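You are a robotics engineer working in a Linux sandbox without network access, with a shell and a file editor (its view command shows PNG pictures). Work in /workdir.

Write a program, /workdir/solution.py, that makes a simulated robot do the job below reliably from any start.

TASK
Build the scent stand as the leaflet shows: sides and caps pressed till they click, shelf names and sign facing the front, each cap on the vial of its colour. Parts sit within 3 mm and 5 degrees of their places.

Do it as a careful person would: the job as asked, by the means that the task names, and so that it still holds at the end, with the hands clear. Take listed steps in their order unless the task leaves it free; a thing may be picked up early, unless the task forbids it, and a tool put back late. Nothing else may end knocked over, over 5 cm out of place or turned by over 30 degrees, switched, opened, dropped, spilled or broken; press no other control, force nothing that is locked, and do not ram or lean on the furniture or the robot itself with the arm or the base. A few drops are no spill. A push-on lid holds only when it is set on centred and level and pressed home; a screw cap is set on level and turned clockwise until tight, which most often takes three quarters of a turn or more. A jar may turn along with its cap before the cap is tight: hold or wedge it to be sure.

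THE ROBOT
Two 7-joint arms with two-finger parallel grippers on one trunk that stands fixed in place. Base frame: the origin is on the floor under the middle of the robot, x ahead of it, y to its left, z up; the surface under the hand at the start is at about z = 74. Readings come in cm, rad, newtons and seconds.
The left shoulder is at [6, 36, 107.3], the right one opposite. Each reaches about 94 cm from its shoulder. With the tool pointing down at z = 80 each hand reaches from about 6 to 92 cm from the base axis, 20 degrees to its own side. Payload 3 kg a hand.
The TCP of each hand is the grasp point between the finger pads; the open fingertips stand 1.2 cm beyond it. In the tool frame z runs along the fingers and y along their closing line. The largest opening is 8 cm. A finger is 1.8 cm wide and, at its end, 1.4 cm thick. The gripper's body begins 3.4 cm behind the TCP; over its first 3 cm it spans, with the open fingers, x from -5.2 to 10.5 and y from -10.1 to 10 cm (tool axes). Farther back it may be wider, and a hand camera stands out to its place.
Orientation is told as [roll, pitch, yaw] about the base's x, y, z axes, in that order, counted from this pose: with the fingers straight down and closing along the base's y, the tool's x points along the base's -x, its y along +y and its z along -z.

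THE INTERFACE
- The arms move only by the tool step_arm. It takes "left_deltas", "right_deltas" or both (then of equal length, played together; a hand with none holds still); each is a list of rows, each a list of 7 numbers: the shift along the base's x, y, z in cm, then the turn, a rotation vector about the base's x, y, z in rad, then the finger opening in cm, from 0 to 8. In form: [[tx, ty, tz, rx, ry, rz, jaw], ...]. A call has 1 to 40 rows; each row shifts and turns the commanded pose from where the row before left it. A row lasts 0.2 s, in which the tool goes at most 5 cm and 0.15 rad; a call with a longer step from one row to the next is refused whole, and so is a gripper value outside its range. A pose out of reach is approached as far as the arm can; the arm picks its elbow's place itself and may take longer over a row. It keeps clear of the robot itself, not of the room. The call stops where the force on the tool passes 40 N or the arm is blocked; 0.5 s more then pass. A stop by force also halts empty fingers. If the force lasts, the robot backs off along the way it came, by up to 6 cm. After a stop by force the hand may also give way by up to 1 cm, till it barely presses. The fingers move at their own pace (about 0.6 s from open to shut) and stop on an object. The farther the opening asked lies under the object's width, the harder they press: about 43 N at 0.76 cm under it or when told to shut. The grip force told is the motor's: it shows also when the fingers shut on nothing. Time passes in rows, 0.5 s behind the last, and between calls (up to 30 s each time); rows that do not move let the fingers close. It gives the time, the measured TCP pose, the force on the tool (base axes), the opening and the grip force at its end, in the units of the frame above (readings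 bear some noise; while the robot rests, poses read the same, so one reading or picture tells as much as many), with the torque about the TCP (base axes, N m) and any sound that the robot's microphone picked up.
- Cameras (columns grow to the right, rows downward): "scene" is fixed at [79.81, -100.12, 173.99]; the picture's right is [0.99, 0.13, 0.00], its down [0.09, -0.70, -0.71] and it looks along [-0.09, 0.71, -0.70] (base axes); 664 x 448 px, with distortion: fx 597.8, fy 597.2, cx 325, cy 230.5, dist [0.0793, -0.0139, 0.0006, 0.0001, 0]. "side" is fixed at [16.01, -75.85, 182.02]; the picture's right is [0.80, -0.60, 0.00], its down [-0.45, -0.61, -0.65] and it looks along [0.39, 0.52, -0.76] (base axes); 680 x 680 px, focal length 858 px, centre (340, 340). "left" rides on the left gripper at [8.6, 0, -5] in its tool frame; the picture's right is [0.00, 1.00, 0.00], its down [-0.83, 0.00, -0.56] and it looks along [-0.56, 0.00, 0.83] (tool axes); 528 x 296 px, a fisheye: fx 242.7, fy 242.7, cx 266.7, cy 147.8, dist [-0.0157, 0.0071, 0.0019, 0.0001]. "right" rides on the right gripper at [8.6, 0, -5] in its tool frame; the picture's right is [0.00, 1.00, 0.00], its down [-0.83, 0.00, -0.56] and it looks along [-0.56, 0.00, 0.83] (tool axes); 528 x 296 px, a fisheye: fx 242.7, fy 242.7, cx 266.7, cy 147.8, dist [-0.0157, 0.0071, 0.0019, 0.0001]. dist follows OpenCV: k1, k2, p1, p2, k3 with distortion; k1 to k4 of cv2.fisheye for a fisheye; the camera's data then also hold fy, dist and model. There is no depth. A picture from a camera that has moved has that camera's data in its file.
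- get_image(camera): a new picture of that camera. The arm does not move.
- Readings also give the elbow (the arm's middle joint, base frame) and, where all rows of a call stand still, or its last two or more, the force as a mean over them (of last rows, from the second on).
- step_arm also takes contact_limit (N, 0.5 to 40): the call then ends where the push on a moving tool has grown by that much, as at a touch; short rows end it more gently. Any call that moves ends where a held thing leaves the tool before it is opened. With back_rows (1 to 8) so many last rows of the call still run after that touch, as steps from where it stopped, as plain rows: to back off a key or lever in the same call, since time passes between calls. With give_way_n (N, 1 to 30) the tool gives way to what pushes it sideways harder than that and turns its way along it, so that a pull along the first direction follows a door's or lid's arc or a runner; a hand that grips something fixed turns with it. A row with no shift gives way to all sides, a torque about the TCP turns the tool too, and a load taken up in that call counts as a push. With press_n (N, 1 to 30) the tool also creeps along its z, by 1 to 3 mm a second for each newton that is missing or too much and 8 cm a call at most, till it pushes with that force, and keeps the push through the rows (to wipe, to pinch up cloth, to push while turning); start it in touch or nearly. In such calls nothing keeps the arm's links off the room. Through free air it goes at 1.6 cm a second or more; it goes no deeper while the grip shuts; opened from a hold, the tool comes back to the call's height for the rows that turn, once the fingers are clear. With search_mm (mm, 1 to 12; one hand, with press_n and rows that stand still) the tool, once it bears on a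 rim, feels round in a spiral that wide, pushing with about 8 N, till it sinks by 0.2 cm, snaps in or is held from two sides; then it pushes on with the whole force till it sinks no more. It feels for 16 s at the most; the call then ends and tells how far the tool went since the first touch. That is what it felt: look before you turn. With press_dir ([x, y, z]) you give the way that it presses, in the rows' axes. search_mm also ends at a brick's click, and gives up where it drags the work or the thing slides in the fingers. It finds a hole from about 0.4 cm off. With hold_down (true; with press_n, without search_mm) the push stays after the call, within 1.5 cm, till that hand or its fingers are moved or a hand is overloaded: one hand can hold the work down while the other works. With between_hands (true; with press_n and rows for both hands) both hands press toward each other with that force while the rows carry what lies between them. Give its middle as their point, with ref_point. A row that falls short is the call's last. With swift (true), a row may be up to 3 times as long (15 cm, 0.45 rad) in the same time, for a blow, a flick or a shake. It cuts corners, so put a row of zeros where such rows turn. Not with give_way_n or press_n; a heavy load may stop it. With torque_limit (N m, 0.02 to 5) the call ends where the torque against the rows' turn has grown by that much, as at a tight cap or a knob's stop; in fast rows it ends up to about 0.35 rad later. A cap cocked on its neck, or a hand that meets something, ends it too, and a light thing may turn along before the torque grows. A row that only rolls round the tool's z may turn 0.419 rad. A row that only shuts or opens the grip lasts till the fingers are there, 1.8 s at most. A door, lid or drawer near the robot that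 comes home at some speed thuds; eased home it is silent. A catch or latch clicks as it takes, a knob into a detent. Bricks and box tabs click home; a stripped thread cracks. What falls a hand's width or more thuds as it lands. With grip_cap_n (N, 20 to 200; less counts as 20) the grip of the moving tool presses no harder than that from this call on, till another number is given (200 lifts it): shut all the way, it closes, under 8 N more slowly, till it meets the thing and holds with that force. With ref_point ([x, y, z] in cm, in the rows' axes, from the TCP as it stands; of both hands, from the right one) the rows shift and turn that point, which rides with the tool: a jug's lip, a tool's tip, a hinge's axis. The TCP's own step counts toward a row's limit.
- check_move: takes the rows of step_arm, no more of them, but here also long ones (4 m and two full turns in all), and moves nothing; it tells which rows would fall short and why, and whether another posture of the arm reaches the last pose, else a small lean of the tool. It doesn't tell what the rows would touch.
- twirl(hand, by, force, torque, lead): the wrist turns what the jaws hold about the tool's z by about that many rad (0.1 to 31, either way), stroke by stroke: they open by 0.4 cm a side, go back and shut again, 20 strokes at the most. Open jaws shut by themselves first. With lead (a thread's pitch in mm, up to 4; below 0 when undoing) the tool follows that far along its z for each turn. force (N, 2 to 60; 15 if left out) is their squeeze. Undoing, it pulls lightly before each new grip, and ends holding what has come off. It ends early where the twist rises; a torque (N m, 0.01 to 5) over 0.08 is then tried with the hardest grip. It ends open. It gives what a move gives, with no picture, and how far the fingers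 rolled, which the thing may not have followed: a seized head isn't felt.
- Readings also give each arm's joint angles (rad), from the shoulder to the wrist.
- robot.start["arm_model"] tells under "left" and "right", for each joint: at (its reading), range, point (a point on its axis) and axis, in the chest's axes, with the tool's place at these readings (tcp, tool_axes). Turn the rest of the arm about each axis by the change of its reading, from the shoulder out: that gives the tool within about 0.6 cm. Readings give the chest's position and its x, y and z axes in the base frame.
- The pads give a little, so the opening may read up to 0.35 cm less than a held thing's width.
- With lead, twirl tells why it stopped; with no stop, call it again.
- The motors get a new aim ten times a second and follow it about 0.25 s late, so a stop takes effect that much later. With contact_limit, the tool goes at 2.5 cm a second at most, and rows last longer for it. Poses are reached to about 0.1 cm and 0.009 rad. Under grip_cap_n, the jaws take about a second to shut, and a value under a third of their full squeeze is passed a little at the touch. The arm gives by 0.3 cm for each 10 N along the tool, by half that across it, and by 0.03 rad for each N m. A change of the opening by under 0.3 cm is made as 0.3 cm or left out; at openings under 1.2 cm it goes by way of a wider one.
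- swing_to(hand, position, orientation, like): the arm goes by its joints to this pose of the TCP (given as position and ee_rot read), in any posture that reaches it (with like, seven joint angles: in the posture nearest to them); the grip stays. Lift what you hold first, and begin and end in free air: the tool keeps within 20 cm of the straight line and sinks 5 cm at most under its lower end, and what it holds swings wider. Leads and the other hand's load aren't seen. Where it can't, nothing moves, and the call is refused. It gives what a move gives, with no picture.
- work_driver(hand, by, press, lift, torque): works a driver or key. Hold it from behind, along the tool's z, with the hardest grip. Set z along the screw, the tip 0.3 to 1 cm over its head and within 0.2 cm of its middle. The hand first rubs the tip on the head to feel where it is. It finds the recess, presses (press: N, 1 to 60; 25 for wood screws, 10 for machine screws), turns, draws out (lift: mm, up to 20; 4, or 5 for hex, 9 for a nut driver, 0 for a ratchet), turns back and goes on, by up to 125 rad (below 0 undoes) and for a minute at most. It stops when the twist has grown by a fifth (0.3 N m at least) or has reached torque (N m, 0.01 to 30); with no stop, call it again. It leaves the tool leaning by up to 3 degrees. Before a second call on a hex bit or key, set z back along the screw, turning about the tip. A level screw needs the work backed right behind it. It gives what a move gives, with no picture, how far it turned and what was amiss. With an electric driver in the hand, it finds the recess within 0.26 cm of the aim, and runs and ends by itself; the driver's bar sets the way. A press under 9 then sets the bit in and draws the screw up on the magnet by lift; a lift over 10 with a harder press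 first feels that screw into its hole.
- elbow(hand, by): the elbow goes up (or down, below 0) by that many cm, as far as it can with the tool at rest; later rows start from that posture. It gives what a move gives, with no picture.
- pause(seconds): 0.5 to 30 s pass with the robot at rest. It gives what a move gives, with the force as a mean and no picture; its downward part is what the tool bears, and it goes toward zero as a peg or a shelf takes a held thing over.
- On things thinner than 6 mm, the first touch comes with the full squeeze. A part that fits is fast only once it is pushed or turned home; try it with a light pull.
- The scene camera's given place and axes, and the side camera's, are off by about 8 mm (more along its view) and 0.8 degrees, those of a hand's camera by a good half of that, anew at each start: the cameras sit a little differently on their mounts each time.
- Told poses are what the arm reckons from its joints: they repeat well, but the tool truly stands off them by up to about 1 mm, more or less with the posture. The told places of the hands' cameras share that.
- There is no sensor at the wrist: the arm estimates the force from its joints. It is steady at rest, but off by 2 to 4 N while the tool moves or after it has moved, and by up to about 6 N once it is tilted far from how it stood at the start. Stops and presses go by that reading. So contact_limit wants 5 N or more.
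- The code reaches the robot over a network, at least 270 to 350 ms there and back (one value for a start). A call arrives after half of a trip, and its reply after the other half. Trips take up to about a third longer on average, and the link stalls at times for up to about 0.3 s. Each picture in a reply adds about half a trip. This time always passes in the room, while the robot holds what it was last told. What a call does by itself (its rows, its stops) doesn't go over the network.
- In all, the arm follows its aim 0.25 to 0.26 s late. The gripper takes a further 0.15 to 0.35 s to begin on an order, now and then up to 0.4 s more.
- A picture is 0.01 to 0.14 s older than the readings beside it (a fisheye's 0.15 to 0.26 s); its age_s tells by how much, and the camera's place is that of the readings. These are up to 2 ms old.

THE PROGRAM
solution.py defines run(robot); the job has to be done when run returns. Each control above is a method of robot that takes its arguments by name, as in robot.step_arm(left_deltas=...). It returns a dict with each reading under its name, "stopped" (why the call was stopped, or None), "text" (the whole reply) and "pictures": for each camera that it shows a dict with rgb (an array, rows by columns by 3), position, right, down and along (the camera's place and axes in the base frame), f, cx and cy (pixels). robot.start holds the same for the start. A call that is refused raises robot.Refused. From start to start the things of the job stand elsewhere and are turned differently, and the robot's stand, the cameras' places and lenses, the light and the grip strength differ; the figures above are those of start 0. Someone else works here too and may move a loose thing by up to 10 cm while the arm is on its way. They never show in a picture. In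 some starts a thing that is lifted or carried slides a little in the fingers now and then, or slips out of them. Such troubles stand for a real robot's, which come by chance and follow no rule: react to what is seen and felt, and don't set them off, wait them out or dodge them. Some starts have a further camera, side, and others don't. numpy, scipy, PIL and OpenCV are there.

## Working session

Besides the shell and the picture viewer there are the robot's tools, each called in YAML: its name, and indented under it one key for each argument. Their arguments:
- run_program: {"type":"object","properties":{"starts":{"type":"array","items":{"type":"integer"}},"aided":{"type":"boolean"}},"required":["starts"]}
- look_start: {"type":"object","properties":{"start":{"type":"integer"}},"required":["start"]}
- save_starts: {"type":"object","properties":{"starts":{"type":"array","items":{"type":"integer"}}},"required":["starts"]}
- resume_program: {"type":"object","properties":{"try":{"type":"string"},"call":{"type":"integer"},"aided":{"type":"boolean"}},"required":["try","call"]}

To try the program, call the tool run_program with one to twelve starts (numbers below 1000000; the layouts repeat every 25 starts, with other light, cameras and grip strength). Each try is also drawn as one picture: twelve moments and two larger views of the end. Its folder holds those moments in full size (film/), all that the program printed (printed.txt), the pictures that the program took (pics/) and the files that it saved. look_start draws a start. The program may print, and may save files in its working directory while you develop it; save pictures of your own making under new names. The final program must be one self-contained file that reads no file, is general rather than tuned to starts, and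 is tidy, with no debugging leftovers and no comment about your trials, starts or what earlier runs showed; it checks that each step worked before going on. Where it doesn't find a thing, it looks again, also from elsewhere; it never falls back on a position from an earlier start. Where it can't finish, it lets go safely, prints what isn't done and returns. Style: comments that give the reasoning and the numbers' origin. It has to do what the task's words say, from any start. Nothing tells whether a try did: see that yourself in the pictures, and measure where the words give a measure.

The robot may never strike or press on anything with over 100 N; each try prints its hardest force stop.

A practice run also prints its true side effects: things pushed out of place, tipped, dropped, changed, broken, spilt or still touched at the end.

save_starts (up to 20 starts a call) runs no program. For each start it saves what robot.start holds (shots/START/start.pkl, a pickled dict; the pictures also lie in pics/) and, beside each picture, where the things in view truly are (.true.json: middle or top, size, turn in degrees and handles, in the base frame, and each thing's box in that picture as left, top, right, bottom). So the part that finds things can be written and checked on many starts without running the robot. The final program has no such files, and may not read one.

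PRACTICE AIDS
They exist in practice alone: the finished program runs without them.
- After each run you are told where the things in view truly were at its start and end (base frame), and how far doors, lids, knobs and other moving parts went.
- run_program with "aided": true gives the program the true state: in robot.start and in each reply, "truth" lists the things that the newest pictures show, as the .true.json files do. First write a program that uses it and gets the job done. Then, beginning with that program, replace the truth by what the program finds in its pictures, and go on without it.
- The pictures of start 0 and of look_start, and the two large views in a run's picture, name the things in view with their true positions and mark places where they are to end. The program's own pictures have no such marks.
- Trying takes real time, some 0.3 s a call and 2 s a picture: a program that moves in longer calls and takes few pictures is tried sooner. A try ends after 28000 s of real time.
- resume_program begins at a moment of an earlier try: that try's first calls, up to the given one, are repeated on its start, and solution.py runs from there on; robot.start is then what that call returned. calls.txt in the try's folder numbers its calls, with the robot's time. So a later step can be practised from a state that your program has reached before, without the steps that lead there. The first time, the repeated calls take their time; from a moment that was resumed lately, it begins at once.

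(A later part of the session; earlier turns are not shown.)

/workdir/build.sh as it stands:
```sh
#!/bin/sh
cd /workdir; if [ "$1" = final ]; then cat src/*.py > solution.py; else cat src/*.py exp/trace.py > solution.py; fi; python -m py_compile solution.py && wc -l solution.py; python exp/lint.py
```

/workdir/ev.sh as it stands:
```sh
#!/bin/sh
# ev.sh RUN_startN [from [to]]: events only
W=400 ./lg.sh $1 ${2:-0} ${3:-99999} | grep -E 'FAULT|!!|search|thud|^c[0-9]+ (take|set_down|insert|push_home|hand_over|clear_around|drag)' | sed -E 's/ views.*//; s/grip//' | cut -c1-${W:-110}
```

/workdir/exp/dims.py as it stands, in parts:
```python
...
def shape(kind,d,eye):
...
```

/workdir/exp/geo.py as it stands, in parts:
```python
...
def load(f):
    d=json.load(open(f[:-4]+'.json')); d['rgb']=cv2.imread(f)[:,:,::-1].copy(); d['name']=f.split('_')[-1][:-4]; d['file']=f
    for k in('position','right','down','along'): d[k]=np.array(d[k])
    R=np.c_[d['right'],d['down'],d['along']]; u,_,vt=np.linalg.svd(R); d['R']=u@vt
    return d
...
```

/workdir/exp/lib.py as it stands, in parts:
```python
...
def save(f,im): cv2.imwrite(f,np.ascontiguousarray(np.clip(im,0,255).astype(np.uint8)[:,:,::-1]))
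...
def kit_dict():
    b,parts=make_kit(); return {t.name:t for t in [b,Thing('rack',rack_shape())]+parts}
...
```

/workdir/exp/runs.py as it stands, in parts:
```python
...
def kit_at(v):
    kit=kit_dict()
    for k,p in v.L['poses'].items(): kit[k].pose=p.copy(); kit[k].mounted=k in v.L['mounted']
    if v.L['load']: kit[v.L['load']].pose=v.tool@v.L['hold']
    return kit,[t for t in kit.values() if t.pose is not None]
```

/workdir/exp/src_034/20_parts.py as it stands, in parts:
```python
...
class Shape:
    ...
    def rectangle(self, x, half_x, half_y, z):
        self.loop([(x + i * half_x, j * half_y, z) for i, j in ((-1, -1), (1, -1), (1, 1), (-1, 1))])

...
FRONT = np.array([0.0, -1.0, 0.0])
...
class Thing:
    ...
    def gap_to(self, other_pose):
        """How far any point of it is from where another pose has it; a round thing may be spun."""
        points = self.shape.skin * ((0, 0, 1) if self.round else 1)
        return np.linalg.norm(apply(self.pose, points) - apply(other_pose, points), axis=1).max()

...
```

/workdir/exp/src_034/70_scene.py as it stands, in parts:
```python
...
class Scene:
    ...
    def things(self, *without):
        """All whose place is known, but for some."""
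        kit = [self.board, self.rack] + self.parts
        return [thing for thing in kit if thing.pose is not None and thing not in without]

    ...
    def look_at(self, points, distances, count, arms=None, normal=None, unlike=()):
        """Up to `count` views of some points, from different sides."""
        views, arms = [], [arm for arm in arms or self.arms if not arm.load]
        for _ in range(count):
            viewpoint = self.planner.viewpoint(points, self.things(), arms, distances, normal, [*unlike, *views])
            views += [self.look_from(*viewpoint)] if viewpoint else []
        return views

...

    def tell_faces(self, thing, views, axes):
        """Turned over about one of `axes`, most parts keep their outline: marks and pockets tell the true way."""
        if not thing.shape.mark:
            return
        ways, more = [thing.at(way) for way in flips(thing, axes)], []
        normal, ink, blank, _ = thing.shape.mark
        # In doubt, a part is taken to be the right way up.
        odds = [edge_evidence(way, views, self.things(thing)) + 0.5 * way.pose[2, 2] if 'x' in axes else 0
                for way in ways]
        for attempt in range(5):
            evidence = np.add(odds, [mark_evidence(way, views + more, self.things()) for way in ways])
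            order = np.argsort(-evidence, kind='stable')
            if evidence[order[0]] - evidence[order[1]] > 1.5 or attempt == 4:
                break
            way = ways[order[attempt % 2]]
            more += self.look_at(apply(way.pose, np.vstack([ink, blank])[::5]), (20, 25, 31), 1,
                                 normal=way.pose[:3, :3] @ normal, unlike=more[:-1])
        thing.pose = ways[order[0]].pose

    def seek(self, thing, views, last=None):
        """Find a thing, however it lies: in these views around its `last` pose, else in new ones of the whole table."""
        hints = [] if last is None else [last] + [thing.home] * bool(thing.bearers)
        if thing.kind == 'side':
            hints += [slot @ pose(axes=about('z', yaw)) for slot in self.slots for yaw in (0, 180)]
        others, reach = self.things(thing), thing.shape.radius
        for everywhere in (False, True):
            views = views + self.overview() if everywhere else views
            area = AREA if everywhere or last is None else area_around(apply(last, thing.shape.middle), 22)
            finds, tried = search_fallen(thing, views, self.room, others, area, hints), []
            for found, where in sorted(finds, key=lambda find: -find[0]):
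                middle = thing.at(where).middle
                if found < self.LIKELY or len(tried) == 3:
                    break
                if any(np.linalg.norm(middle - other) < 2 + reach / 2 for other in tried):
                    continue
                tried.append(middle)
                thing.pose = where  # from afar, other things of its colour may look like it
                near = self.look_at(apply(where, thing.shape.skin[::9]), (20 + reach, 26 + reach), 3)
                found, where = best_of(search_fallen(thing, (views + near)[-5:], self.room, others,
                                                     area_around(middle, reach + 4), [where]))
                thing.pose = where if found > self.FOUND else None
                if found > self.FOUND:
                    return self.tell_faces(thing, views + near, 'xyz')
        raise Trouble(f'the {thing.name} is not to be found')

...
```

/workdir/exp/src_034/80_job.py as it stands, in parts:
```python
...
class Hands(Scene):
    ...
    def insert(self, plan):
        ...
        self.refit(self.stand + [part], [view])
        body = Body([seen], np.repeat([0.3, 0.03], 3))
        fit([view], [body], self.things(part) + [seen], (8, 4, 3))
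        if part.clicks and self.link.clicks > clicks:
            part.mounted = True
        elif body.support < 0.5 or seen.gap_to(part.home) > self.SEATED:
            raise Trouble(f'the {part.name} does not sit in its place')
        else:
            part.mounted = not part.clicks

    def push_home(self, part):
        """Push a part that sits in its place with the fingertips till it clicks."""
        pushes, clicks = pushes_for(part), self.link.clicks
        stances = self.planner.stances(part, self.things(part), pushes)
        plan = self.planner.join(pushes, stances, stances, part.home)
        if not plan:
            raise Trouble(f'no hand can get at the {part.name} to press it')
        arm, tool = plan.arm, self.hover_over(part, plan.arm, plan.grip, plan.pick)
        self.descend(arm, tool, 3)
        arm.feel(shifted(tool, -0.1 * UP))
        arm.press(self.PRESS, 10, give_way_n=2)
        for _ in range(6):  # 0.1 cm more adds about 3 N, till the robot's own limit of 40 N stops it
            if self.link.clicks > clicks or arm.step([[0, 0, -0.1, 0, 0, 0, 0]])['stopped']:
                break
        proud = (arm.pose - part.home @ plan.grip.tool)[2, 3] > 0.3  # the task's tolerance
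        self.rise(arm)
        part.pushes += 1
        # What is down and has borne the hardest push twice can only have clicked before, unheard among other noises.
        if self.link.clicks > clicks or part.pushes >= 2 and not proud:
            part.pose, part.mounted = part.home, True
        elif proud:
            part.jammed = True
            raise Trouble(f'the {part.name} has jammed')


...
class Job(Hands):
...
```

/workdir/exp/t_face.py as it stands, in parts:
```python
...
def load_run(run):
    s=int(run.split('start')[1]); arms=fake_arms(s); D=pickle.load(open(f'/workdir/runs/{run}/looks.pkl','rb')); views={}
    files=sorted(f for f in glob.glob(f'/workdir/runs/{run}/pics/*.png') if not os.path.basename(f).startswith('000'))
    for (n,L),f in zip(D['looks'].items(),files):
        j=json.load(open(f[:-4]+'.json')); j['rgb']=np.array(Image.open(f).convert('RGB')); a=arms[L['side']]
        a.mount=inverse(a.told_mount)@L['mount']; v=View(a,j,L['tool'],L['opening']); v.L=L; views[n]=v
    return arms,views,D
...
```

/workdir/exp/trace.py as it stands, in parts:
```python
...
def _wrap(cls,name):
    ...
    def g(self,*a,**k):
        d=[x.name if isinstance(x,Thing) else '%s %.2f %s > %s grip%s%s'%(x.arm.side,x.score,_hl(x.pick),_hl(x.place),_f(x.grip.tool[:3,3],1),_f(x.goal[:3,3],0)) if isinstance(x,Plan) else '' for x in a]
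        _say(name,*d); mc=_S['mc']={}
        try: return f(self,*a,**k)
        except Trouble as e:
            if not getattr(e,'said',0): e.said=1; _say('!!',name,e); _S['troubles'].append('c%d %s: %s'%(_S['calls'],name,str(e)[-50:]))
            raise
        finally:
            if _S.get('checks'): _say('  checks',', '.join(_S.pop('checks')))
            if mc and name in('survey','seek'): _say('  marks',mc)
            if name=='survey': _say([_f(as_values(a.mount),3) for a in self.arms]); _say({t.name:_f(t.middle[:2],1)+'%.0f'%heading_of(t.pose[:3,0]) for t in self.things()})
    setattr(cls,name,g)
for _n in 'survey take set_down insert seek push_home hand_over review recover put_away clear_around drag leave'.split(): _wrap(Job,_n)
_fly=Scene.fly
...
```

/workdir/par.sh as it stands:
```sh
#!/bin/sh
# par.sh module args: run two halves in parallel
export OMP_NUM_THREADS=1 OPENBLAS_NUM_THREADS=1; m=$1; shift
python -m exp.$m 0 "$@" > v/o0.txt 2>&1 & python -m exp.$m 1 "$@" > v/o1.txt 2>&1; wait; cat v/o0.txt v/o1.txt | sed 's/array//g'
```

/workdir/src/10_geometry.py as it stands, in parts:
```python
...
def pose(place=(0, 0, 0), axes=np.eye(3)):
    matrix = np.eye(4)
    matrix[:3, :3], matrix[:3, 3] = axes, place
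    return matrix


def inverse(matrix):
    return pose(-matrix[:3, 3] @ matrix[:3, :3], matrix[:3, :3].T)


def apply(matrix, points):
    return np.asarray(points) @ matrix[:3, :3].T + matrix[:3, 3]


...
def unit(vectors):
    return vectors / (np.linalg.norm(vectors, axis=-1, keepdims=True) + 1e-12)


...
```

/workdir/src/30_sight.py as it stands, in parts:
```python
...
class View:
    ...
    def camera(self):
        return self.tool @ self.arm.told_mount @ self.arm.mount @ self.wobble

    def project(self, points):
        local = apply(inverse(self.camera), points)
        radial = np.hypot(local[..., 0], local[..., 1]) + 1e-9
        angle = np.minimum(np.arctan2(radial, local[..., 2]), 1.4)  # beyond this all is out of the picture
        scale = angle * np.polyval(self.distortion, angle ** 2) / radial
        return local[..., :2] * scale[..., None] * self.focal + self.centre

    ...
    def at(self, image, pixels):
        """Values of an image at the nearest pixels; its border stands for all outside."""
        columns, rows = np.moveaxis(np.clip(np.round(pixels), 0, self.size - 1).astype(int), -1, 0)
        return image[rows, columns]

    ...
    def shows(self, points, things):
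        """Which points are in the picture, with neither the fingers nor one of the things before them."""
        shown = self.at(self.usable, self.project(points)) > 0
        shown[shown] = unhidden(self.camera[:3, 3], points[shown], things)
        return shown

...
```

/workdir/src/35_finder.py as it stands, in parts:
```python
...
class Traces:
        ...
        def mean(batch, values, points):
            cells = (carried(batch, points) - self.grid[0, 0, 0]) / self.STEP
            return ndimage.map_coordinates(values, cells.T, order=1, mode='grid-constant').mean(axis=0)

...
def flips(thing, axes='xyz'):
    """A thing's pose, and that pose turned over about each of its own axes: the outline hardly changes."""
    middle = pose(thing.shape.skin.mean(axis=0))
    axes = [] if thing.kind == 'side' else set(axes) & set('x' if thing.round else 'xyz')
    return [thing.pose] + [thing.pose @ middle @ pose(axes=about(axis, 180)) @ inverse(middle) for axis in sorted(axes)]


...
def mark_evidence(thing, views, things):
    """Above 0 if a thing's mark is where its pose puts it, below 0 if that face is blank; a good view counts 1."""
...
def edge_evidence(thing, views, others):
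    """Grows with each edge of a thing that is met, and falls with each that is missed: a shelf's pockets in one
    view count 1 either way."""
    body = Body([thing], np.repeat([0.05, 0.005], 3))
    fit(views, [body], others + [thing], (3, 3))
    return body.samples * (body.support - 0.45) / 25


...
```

View /workdir/v/sign.png

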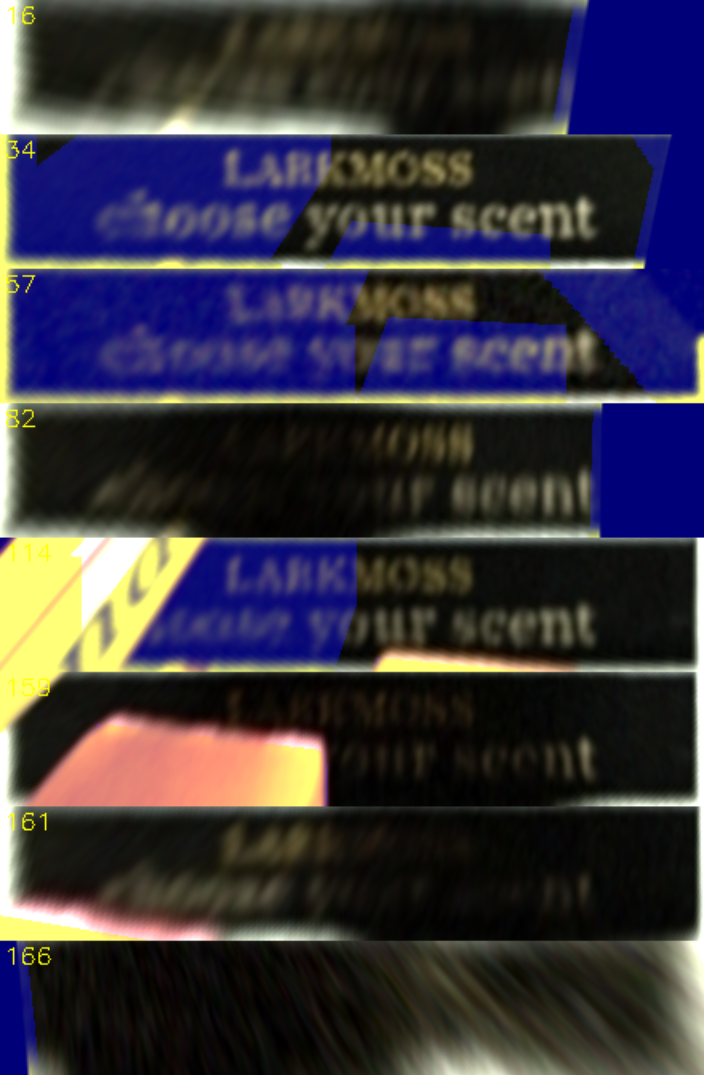

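```bash
cd /workdir && cat > exp/t_marks.py <<'E'
from exp.runs import *
import exp.runs as R_
out=[]
runs=sorted(d.split('/')[-1] for p in ('024','025','034') for d in glob.glob(f'runs/{p}_start*') if os.path.exists(d+'/looks.pkl'))[int(sys.argv[1])::2]
for run in runs:
    arms,V,D=load_run(run); first=V[min(n for n in V if n>36)]
    for n,v in V.items():
        if run=='034_start204' and 150<n<290: continue
        src=first if n<=36 else v
        if n<=36: v.arm.mount=inverse(v.arm.told_mount)@[x for x in V.values() if x.number>36 and x.arm is v.arm][0].L['mount'] if any(x.number>36 and x.arm is v.arm for x in V.values()) else v.arm.mount
        else: v.arm.mount=inverse(v.arm.told_mount)@v.L['mount']
        P=src.L['poses']; kit=globals().setdefault('KIT',kit_dict()); things=[kit[k].at(p) for k,p in P.items()]
        for t in things:
            if t.kind not in('sign','shelf') or t.name==v.L['load']: continue
            normal,ink,blank,col=t.shape.mark
            for k,way in enumerate(flips(t)):
                toward=v.camera[:3,3]-apply(way,ink.mean(axis=0)); sharp=unit(toward)@way[:3,:3]@normal*v.focal[0]/np.linalg.norm(toward)
                if sharp<=2: continue
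                pts=[apply(way,p) for p in(ink,blank)]; s=[v.shows(p,things) for p in pts]
                if min(x.mean() for x in s)<=.6: continue
                im=cv2.blur(v.rgb,(2,2)); out.append((run,n,t.name,k,sharp,t.name in v.L['mounted'],*[v.at(im,v.project(p[x])) for p,x in zip(pts,s)]))
pickle.dump(out,open(f'v/marks{sys.argv[1]}.pkl','wb')); print(len(out))
E
./par.sh t_marks; cat > exp/t_marks2.py <<'E'
from exp.lib import *
D=sum((pickle.load(open(f'v/marks{k}.pkl','rb')) for k in(0,1)),[]); kit=kit_dict()
def logs(rgb,o):
    r,g,b=np.log(rgb+o).T; return np.c_[r-g,b-g,np.log(rgb.mean(axis=1)+o)]
for name in('sign','brown shelf','pink shelf','cream shelf'):
  for o,stat in((10,np.median),(3,np.median),(10,np.mean),(3,np.mean)):
    col=kit[name].shape.mark.colour; row=[]
    for k in range(4):
        v=np.array([stat(logs(d[6],o)@col)-stat(logs(d[7],o)@col) for d in D if d[2]==name and d[3]==k and d[4]>3])
        row.append('%d n%d %s'%(k,len(v),np.percentile(v,(1,5,50) if k==0 else (50,95,99)).round(2).tolist()))
    print(name[:5],o,stat.__name__,*row,sep=' | ')
E
python -m exp.t_marks2
```

```text
3766
3659
sign | 10 | median | 0 n457 [0.05, 0.21, 0.57] | 1 n190 [-0.04, 0.05, 0.08] | 2 n462 [-0.11, 0.04, 0.17] | 3 n273 [-0.05, 0.06, 0.11]
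sign | 3 | median | 0 n457 [0.09, 0.37, 0.83] | 1 n190 [-0.06, 0.08, 0.14] | 2 n462 [-0.14, 0.06, 0.22] | 3 n273 [-0.07, 0.1, 0.17]
sign | 10 | mean | 0 n457 [0.09, 0.22, 0.56] | 1 n190 [-0.04, 0.07, 0.14] | 2 n462 [-0.12, 0.0, 0.09] | 3 n273 [-0.05, 0.05, 0.11]
sign | 3 | mean | 0 n457 [0.19, 0.38, 0.79] | 1 n190 [-0.06, 0.12, 0.2] | 2 n462 [-0.17, 0.0, 0.1] | 3 n273 [-0.07, 0.07, 0.19]
brown | 10 | median | 0 n478 [0.02, 0.36, 1.13] | 1 n98 [0.01, 0.37, 0.39] | 2 n434 [-1.17, -0.56, 0.08] | 3 n55 [-0.04, 0.48, 1.04]
brown | 3 | median | 0 n478 [0.02, 0.42, 1.33] | 1 n98 [0.04, 0.48, 0.5] | 2 n434 [-1.4, -0.61, 0.12] | 3 n55 [-0.05, 0.31, 1.34]
brown | 10 | mean | 0 n478 [-0.0, 0.39, 1.09] | 1 n98 [0.01, 0.37, 0.39] | 2 n434 [-1.13, -0.58, 0.06] | 3 n55 [-0.04, 0.47, 0.98]
brown | 3 | mean | 0 n478 [-0.01, 0.44, 1.3] | 1 n98 [0.03, 0.48, 0.51] | 2 n434 [-1.33, -0.65, 0.08] | 3 n55 [-0.05, 0.29, 1.26]
pink  | 10 | median | 0 n811 [0.36, 0.47, 0.99] | 1 n19 [0.0, 0.11, 0.18] | 2 n771 [-1.01, -0.49, -0.38] | 3 n24 [0.02, 0.95, 1.12]
pink  | 3 | median | 0 n811 [0.4, 0.56, 1.29] | 1 n19 [0.01, 0.3, 0.3] | 2 n771 [-1.33, -0.6, -0.42] | 3 n24 [0.03, 1.38, 1.73]
pink  | 10 | mean | 0 n811 [0.38, 0.48, 0.94] | 1 n19 [0.0, 0.11, 0.18] | 2 n771 [-0.95, -0.49, -0.38] | 3 n24 [0.02, 0.96, 1.12]
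pink  | 3 | mean | 0 n811 [0.43, 0.59, 1.22] | 1 n19 [0.0, 0.31, 0.31] | 2 n771 [-1.25, -0.6, -0.45] | 3 n24 [0.03, 1.39, 1.72]
cream | 10 | median | 0 n599 [0.19, 0.33, 0.83] | 1 n187 [-0.01, 0.08, 0.11] | 2 n530 [-0.9, -0.33, -0.21] | 3 n167 [0.02, 0.1, 0.92]
cream | 3 | median | 0 n599 [0.19, 0.38, 1.0] | 1 n187 [-0.02, 0.15, 0.2] | 2 n530 [-1.07, -0.35, -0.21] | 3 n167 [0.03, 0.17, 1.16]
cream | 10 | mean | 0 n599 [0.2, 0.33, 0.79] | 1 n187 [-0.01, 0.09, 0.11] | 2 n530 [-0.86, -0.33, -0.22] | 3 n167 [0.02, 0.11, 0.91]
cream | 3 | mean | 0 n599 [0.21, 0.37, 0.96] | 1 n187 [-0.02, 0.14, 0.2] | 2 n530 [-1.03, -0.36, -0.21] | 3 n167 [0.03, 0.17, 1.14]
```

```bash
cd /workdir && python - <<'E'
from exp.sub import *
f='70_scene.py'
src=open('src/'+f).read(); a=src.index('    def tell_faces('); b=src.index('    def seek(')
open('src/'+f,'w').write(src[:a]+'''    def tell_faces(self, thing, views, axes, last=None):
        """Turned over about one of `axes`, most parts keep their outline: marks and pockets tell the true way."""
        if not thing.shape.mark:
            return
        ways, more = [thing.at(way) for way in flips(thing, axes)], []
        normal, ink, blank, _ = thing.shape.mark
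        edges = [edge_evidence(way, views, self.things(thing)) if 'x' in axes else 0 for way in ways]
        # Deep shade can make a mark look blank.  In doubt a part is the right way up; and if it is still in its
        # `last` place, it takes two or three clear views to show that it is not turned as it was.
        odds = [0.5 * way.pose[2, 2] + 3 * (last is not None and way.gap_to(last) < 1) for way in ways]
        for attempt in range(5):
            evidence = np.add(edges, [mark_evidence(way, views + more, self.things()) for way in ways])
            order = np.argsort(-evidence - odds, kind='stable')
            if evidence[order[0]] - evidence[order[1]] > 1.5 or attempt == 4:
                break
            way = ways[order[attempt % 2]]
            more += self.look_at(apply(way.pose, np.vstack([ink, blank])[::5]), (20, 25, 31), 1,
                                 normal=way.pose[:3, :3] @ normal, unlike=more[:-1])
        thing.pose = ways[order[0]].pose

'''+src[b:])
sub(f,"return self.tell_faces(thing, views + near, 'xyz')","return self.tell_faces(thing, views + near, 'xyz', last)")
sub('80_job.py','''        else:
            part.mounted = not part.clicks

''','''        elif not part.clicks:
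            self.accept(part)

    def accept(self, part):
        """A part that does not click sits in its place: it is mounted if its writing faces the front."""
        self.tell_faces(part, [], 'z', part.home)
        if part.gap_to(part.home) < 1:
            part.pose, part.mounted = part.home, True

''')
sub('80_job.py','''            else:
                part.pose, part.mounted = part.home, True
            return
''','''            else:
                self.accept(part)
            return
''')
E
./build.sh; sed -n '/def insert/,/def push_home/p' src/80_job.py | tail -28; sed -n '/def advance/,/def empty_hands/p' src/80_job.py
```

```text
2539 solution.py
UNDEFINED {'default_rng', 'permutation', 'choice', 'uniform', 'gumbel'}
        arm.feel(shifted(tool, -0.1 * UP))
        arm.press(self.LIGHT, 6, give_way_n=2)
        if short() > 0.6 * part.depth:  # it bears on the rim
            arm.press(10, 6, search_mm=4)
        if not -0.8 < short() < 0.6 * part.depth:
            raise Trouble(f'the {part.name} did not go in')
        if self.link.clicks == clicks if part.clicks else short() > 0.2:  # a shelf may bind on its pegs
            arm.press(self.PRESS, 12, give_way_n=2)
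        part.pose, part.pushes, part.jammed = part.home, 0, False
        self.let_go(arm)
        view, seen = self.look(arm), part.at(part.home)
        self.refit(self.stand + [part], [view])
        body = Body([seen], np.repeat([0.3, 0.03], 3))
        fit([view], [body], self.things(part) + [seen], (8, 4, 3))
        if part.clicks and self.link.clicks > clicks:
            part.mounted = True
        elif body.support < 0.5 or seen.gap_to(part.home) > self.SEATED:
            raise Trouble(f'the {part.name} does not sit in its place')
        elif not part.clicks:
            self.accept(part)

    def accept(self, part):
        """A part that does not click sits in its place: it is mounted if its writing faces the front."""
        self.tell_faces(part, [], 'z', part.home)
        if part.gap_to(part.home) < 1:
            part.pose, part.mounted = part.home, True

    def push_home(self, part):
    def advance(self):
        """Bring the first part that is not mounted one step nearer to it."""
        part, *later = self.undone
        self.subject = part
        if part.gap_to(part.home) < self.SEATED * (1 + part.clicks) and not part.jammed:
            if part.clicks:
                self.push_home(part)
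            else:
                self.accept(part)
            return
        # What has fallen on the part would be lifted with it, and what lies on the stand would be built in.
        if any(self.set_aside(thing) for thing in later if beneath(part, thing) or beneath(thing, part.at(part.home))):
            return
        plan, finish = self.best_plan(part)
        if plan:
            self.carry_out(part, plan, finish)
        else:
            self.clear_around(part)

    def empty_hands(self):
```

```bash
cd /workdir && python - <<'E'
from exp.sub import *
sub('80_job.py',"self.tell_faces(part, [], 'z', part.home)","self.tell_faces(part, [], 'xyz', part.home)")
E
./build.sh; ./ev.sh 034_start203 | cut -c1-120 | head -22; ls runs/034_start203/ck*.pkl | head -8 | tr '\n' ' '
```

```text
2539 solution.py
UNDEFINED {'uniform', 'default_rng', 'permutation', 'choice', 'gumbel'}
c22 search red vial .46 [73.2 -36.9 76.9] up[0 0 1.0]
c36 take pink shelf right .66 h1 l20 > h180 l20 [8.1 -.3 2.4][48 -2 74]
c44 set_down right .66 h1 l20 > h180 l20 [8.1 -.3 2.4][48 -2 74]
c52 take sign right .85 h-7 l-5 > h90 l-5 [0 .0 3.6][55 2 74]
c59 set_down right .85 h-7 l-5 > h90 l-5 [0 .0 3.6][55 2 74]
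c66 take left side left .84 h-26 l10 > h0 l10 [0 -2.4 3.8][71 6 76]
c74 insert left .84 h-26 l10 > h0 l10 [0 -2.4 3.8][71 6 76]
c84 take right side left 1.00 h-26 l10 > h0 l10 [0 -2.4 3.8][71 -11 76]
c91 insert left 1.00 h-26 l10 > h0 l10 [0 -2.4 3.8][71 -11 76]
c101 take brown shelf left 1.00 h5 l-5 > h-90 l-5 [.1 0 1.6][65 -3 78]
c108 insert left 1.00 h5 l-5 > h-90 l-5 [.1 0 1.6][65 -3 78]
c118 take pink shelf left 1.00 h180 l4 > h0 l4 [0 -.1 2.2][70 -3 81]
c126 insert left 1.00 h180 l4 > h0 l4 [0 -.1 2.2][70 -3 81]
c135 take cream shelf left .60 h-90 l12 > h180 l12 [0 .2 2.3][48 -2 74]
c142 set_down left .60 h-90 l12 > h180 l12 [0 .2 2.3][48 -2 74]
c150 take cream shelf right .80 h90 l-5 > h90 l-5 [-.1 0 1.8][75 -3 84]
c158 insert right .80 h90 l-5 > h90 l-5 [-.1 0 1.8][75 -3 84]
c167 take sign right .85 h90 l15 > h90 l15 [3.0 0 3.6][79 -3 89]
c174 insert right .85 h90 l15 > h90 l15 [3.0 0 3.6][79 -3 89]
c183 take orange vial right .80 h3 l10 > h-15 l10 [-.1 0 4.0][65 1 78]
c190 insert right .80 h3 l10 > h-15 l10 [-.1 0 4.0][65 1 78]
c199 take blue vial right 1.00 h53 l-0 > h-15 l0 [0 .0 3.6][65 -7 78]
runs/034_start203/ck066.pkl runs/034_start203/ck084.pkl runs/034_start203/ck101.pkl runs/034_start203/ck118.pkl runs/034_start203/ck135.pkl runs/034_start203/ck150.pkl runs/034_start203/ck167.pkl runs/034_start203/ck183.pkl 
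```

```bash
cd /workdir && cat > script.py <<'E'
_b=Job.build
def _fb(self):
    for p in self.parts:
        if p.name in('brown shelf','sign'): p.pose=flips(p,'z')[1]
    return _b(self)
Job.build=_fb
E
echo "{'stop':'orange vial'}" > faults.txt; sed -i "s/if mc and name in('survey','seek')/if mc and name in('survey','seek','accept')/; s/'survey take set_down insert seek /'survey take set_down insert accept seek /" exp/trace.py; ./build.sh; echo /workdir/runs/034_start203/ck101.pkl > resume.txt
```

```text
2539 solution.py
UNDEFINED {'uniform', 'gumbel', 'choice', 'permutation', 'default_rng'}
```

resume_program:
  try: "034_start203"
  call: 101

```text
start 203: the program ran to its end; ended at 726 s after 199 calls; force stops 0; side effects: none; picture: runs/035_start203/film.png
truly, at the start (base frame, cm): stand board middle [71.0, -3.0, 74.9], turned -90.0 degrees; brown shelf middle [65.2, 21.0, 74.9], turned 5.0 degrees; orange vial middle [85.9, -27.3, 76.9], turned 62.0 degrees; blue vial middle [74.2, -23.7, 76.9], turned -35.0 degrees; pink shelf middle [85.0, -2.3, 74.9], turned -89.0 degrees; red vial middle [73.2, -37.0, 76.9], turned 157.0 degrees; purple vial middle [81.1, -40.3, 76.9], turned 18.0 degrees; cream shelf middle [74.9, 12.9, 74.9], turned 0.0 degrees; yellow vial middle [82.3, -32.4, 76.9], turned 5.0 degrees; green vial middle [73.5, -30.4, 76.9], turned -14.0 degrees; name board middle [75.4, -17.9, 76.1], turned 174.0 degrees; stepped side middle [73.7, 38.4, 82.5], turned -116.0 degrees; stepped side middle [71.1, 33.0, 82.5], turned -116.0 degrees; orange cap middle [53.3, -25.3, 74.9], turned -71.0 degrees; blue cap middle [62.3, -30.6, 74.9], turned -66.0 degrees; red cap middle [56.2, -14.1, 74.9], turned -109.0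 degrees
truly, at the end (base frame, cm): stand board middle [71.0, -2.9, 74.9], turned -90.0 degrees; brown shelf middle [64.9, -2.9, 78.5], turned 90.0 degrees; orange vial middle [85.9, -27.3, 76.9], turned 62.0 degrees; blue vial middle [74.2, -23.7, 76.9], turned -35.0 degrees; pink shelf middle [70.1, -3.0, 81.5], turned -90.0 degrees; red vial middle [73.2, -37.0, 76.9], turned 157.0 degrees; purple vial middle [81.1, -40.3, 76.9], turned 18.0 degrees; cream shelf middle [75.3, -2.9, 84.5], turned -90.0 degrees; yellow vial middle [82.3, -32.4, 76.9], turned 5.0 degrees; green vial middle [73.5, -30.4, 76.9], turned -14.0 degrees; name board middle [78.7, -2.9, 91.4], turned -90.0 degrees; stepped side middle [71.0, -11.4, 82.7], turned -90.0 degrees; stepped side middle [71.0, 5.6, 82.7], turned -90.0 degrees; orange cap middle [53.3, -25.3, 74.9], turned -71.0 degrees; blue cap middle [62.3, -30.6, 74.9], turned -66.0 degrees; red cap middle [56.2, -14.1, 74.9], turned -109.0 degrees
Stopped: stop.  Not done: orange vial, blue vial, red vial, purple vial, yellow vial, green vial, orange cap, blue cap, red cap, purple cap, yellow cap, green cap.
```

```bash
cd /workdir; rm -f script.py faults.txt; grep -E "accept|marks|!!| take | insert " runs/035_start203/log.txt | cut -c1-220; cat > exp/t_face.py <<'E'
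from exp.runs import *
run,name=sys.argv[1:3]; arms,V,D=load_run(run); tiles=[]
for n in map(int,sys.argv[3:]):
    v=V[n]; v.arm.mount=inverse(v.arm.told_mount)@v.L['mount']; kit,things=kit_at(v); t=kit[name]
    way=max(flips(t,'z'),key=lambda w:(v.camera[:3,3]-t.middle)@w[:3,:3]@FRONT)
    xs,zs=np.meshgrid(np.linspace(-11,11,880),np.linspace(2.3,-.5,112)); P=apply(way,np.stack([xs,0*xs-2.4,zs],-1)); px=np.float32(v.project(P))
    im=np.clip(cv2.remap(v.rgb,px[...,0],px[...,1],cv2.INTER_CUBIC)*1.5,0,255)
    for pts in t.shape.mark[1:3]: cv2.rectangle(im,*[(int((p[0]+11)*40),int((2.3-p[2])*40)) for p in(pts.min(0),pts.max(0))],(0,255,0))
    cv2.putText(im,str(n),(2,14),0,.5,(255,255,0)); tiles.append(im)
    image=cv2.blur(v.logs()@np.float32(t.shape.mark.colour),(2,2)); print(n,[np.median(v.at(v.rgb,v.project(apply(way,p))),axis=0).round() for p in t.shape.mark[1:3]],[round(float(np.median(v.at(image,v.project(apply(way,p))))),2) for p in t.shape.mark[1:3]])
save('v/face.png',np.vstack(tiles))
E
```

```text
 281.0 c101 take brown shelf left 1.00 h-175 l5 > h-90 l5 grip[-0.1 0.0 1.6][65 -3 78]
 298.5 c109 insert left 1.00 h-175 l5 > h-90 l5 grip[-0.1 0.0 1.6][65 -3 78]
 316.7 c118 accept brown shelf
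 347.9 c128   marks {'brown shelf': ['0.0', '0.0', '0.0', '0.0', '-1.7', '0.0', '-1.7', '0.0', '-1.7', '0.0', '-1.7', '0.0', '-2.8', '0.0', '-3.1', '0.0', '-2.8', '0.0', '-3.1', '0.0']}
 347.9 c128 take pink shelf left 1.00 h180 l4 > h-0 l4 grip[-0.0 -0.1 2.2][70 -3 81]
 361.9 c136 insert left 1.00 h180 l4 > h-0 l4 grip[-0.0 -0.1 2.2][70 -3 81]
 382.8 c145 accept pink shelf
 392.4 c148   marks {'pink shelf': ['0.0', '0.0', '0.0', '0.0', '1.7', '0.0', '-1.7', '0.0']}
 392.4 c148 take cream shelf left 0.60 h-90 l12 > h180 l12 grip[-0.0 0.2 2.3][48 0 74]
 428.1 c163 take cream shelf right 0.79 h90 l0 > h90 l0 grip[0.0 0.0 1.5][75 -3 84]
 449.3 c172 insert right 0.79 h90 l0 > h90 l0 grip[0.0 0.0 1.5][75 -3 84]
 458.0 c176 !! insert the right arm fell short
 506.8 c196 take cream shelf right 1.00 h91 l-5 > h90 l-5 grip[3.3 0.0 1.8][75 -3 84]
 519.6 c203 insert right 1.00 h91 l-5 > h90 l-5 grip[3.3 0.0 1.8][75 -3 84]
 523.8 c205 !! insert the stand is not where it was
 570.9 c224 take cream shelf right 1.00 h90 l-5 > h90 l-5 grip[3.3 0.0 1.8][75 -3 84]
 583.8 c231 insert right 1.00 h90 l-5 > h90 l-5 grip[3.3 0.0 1.8][75 -3 84]
 601.7 c240 accept cream shelf
 605.9 c242   marks {'cream shelf': ['0.0', '0.0', '0.0', '0.0', '1.7', '0.0', '-1.7', '0.0']}
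 605.9 c242 take sign right 0.60 h90 l-20 > h-90 l-20 grip[0.0 0.0 3.6][79 -3 89]
 618.9 c249 insert right 0.60 h90 l-20 > h-90 l-20 grip[0.0 0.0 3.6][79 -3 89]
 639.0 c258 accept sign
 654.5 c264   marks {'sign': ['0.0', '0.0', '0.0', '0.0', '-1.7', '0.0', '-1.7', '0.0', '-1.7', '-0.6', '-1.7', '0.8', '-3.4', '-0.6', '-3.4', '0.8']}
 654.5 c264 take sign right 0.57 h90 l10 > h90 l10 grip[-3.0 0.0 2.4][50 2 74]
 683.7 c279 take sign right 0.83 h90 l-25 > h-90 l-25 grip[0.0 0.0 3.6][79 -3 89]
 694.3 c286 insert right 0.83 h90 l-25 > h-90 l-25 grip[0.0 0.0 3.6][79 -3 89]
 714.0 c295 accept sign
 718.2 c297   marks {'sign': ['0.0', '0.0', '0.0', '0.0', '1.7', '0.0', '-1.7', '0.0']}
```

```bash
cd /workdir && ls && wc -l src/*.py && ls faults.txt script.py resume.txt 2>&1; cat build.sh
```

```text
__pycache__
build.sh
ev.sh
exp
lg.sh
mont.py
par.sh
pics
resume.txt
runs
shots
solution.py
src
start0
sumry.sh
truth.py
up.py
v
   129 src/10_geometry.py
   298 src/20_parts.py
   134 src/25_gripper.py
   285 src/30_sight.py
   309 src/35_finder.py
   245 src/50_arm.py
   330 src/60_planner.py
   257 src/70_scene.py
   410 src/80_job.py
  2397 total
ls: cannot access 'faults.txt': No such file or directory
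ls: cannot access 'script.py': No such file or directory
resume.txt
#!/bin/sh
cd /workdir; if [ "$1" = final ]; then cat src/*.py > solution.py; else cat src/*.py exp/trace.py > solution.py; fi; python -m py_compile solution.py && wc -l solution.py; python exp/lint.py
```

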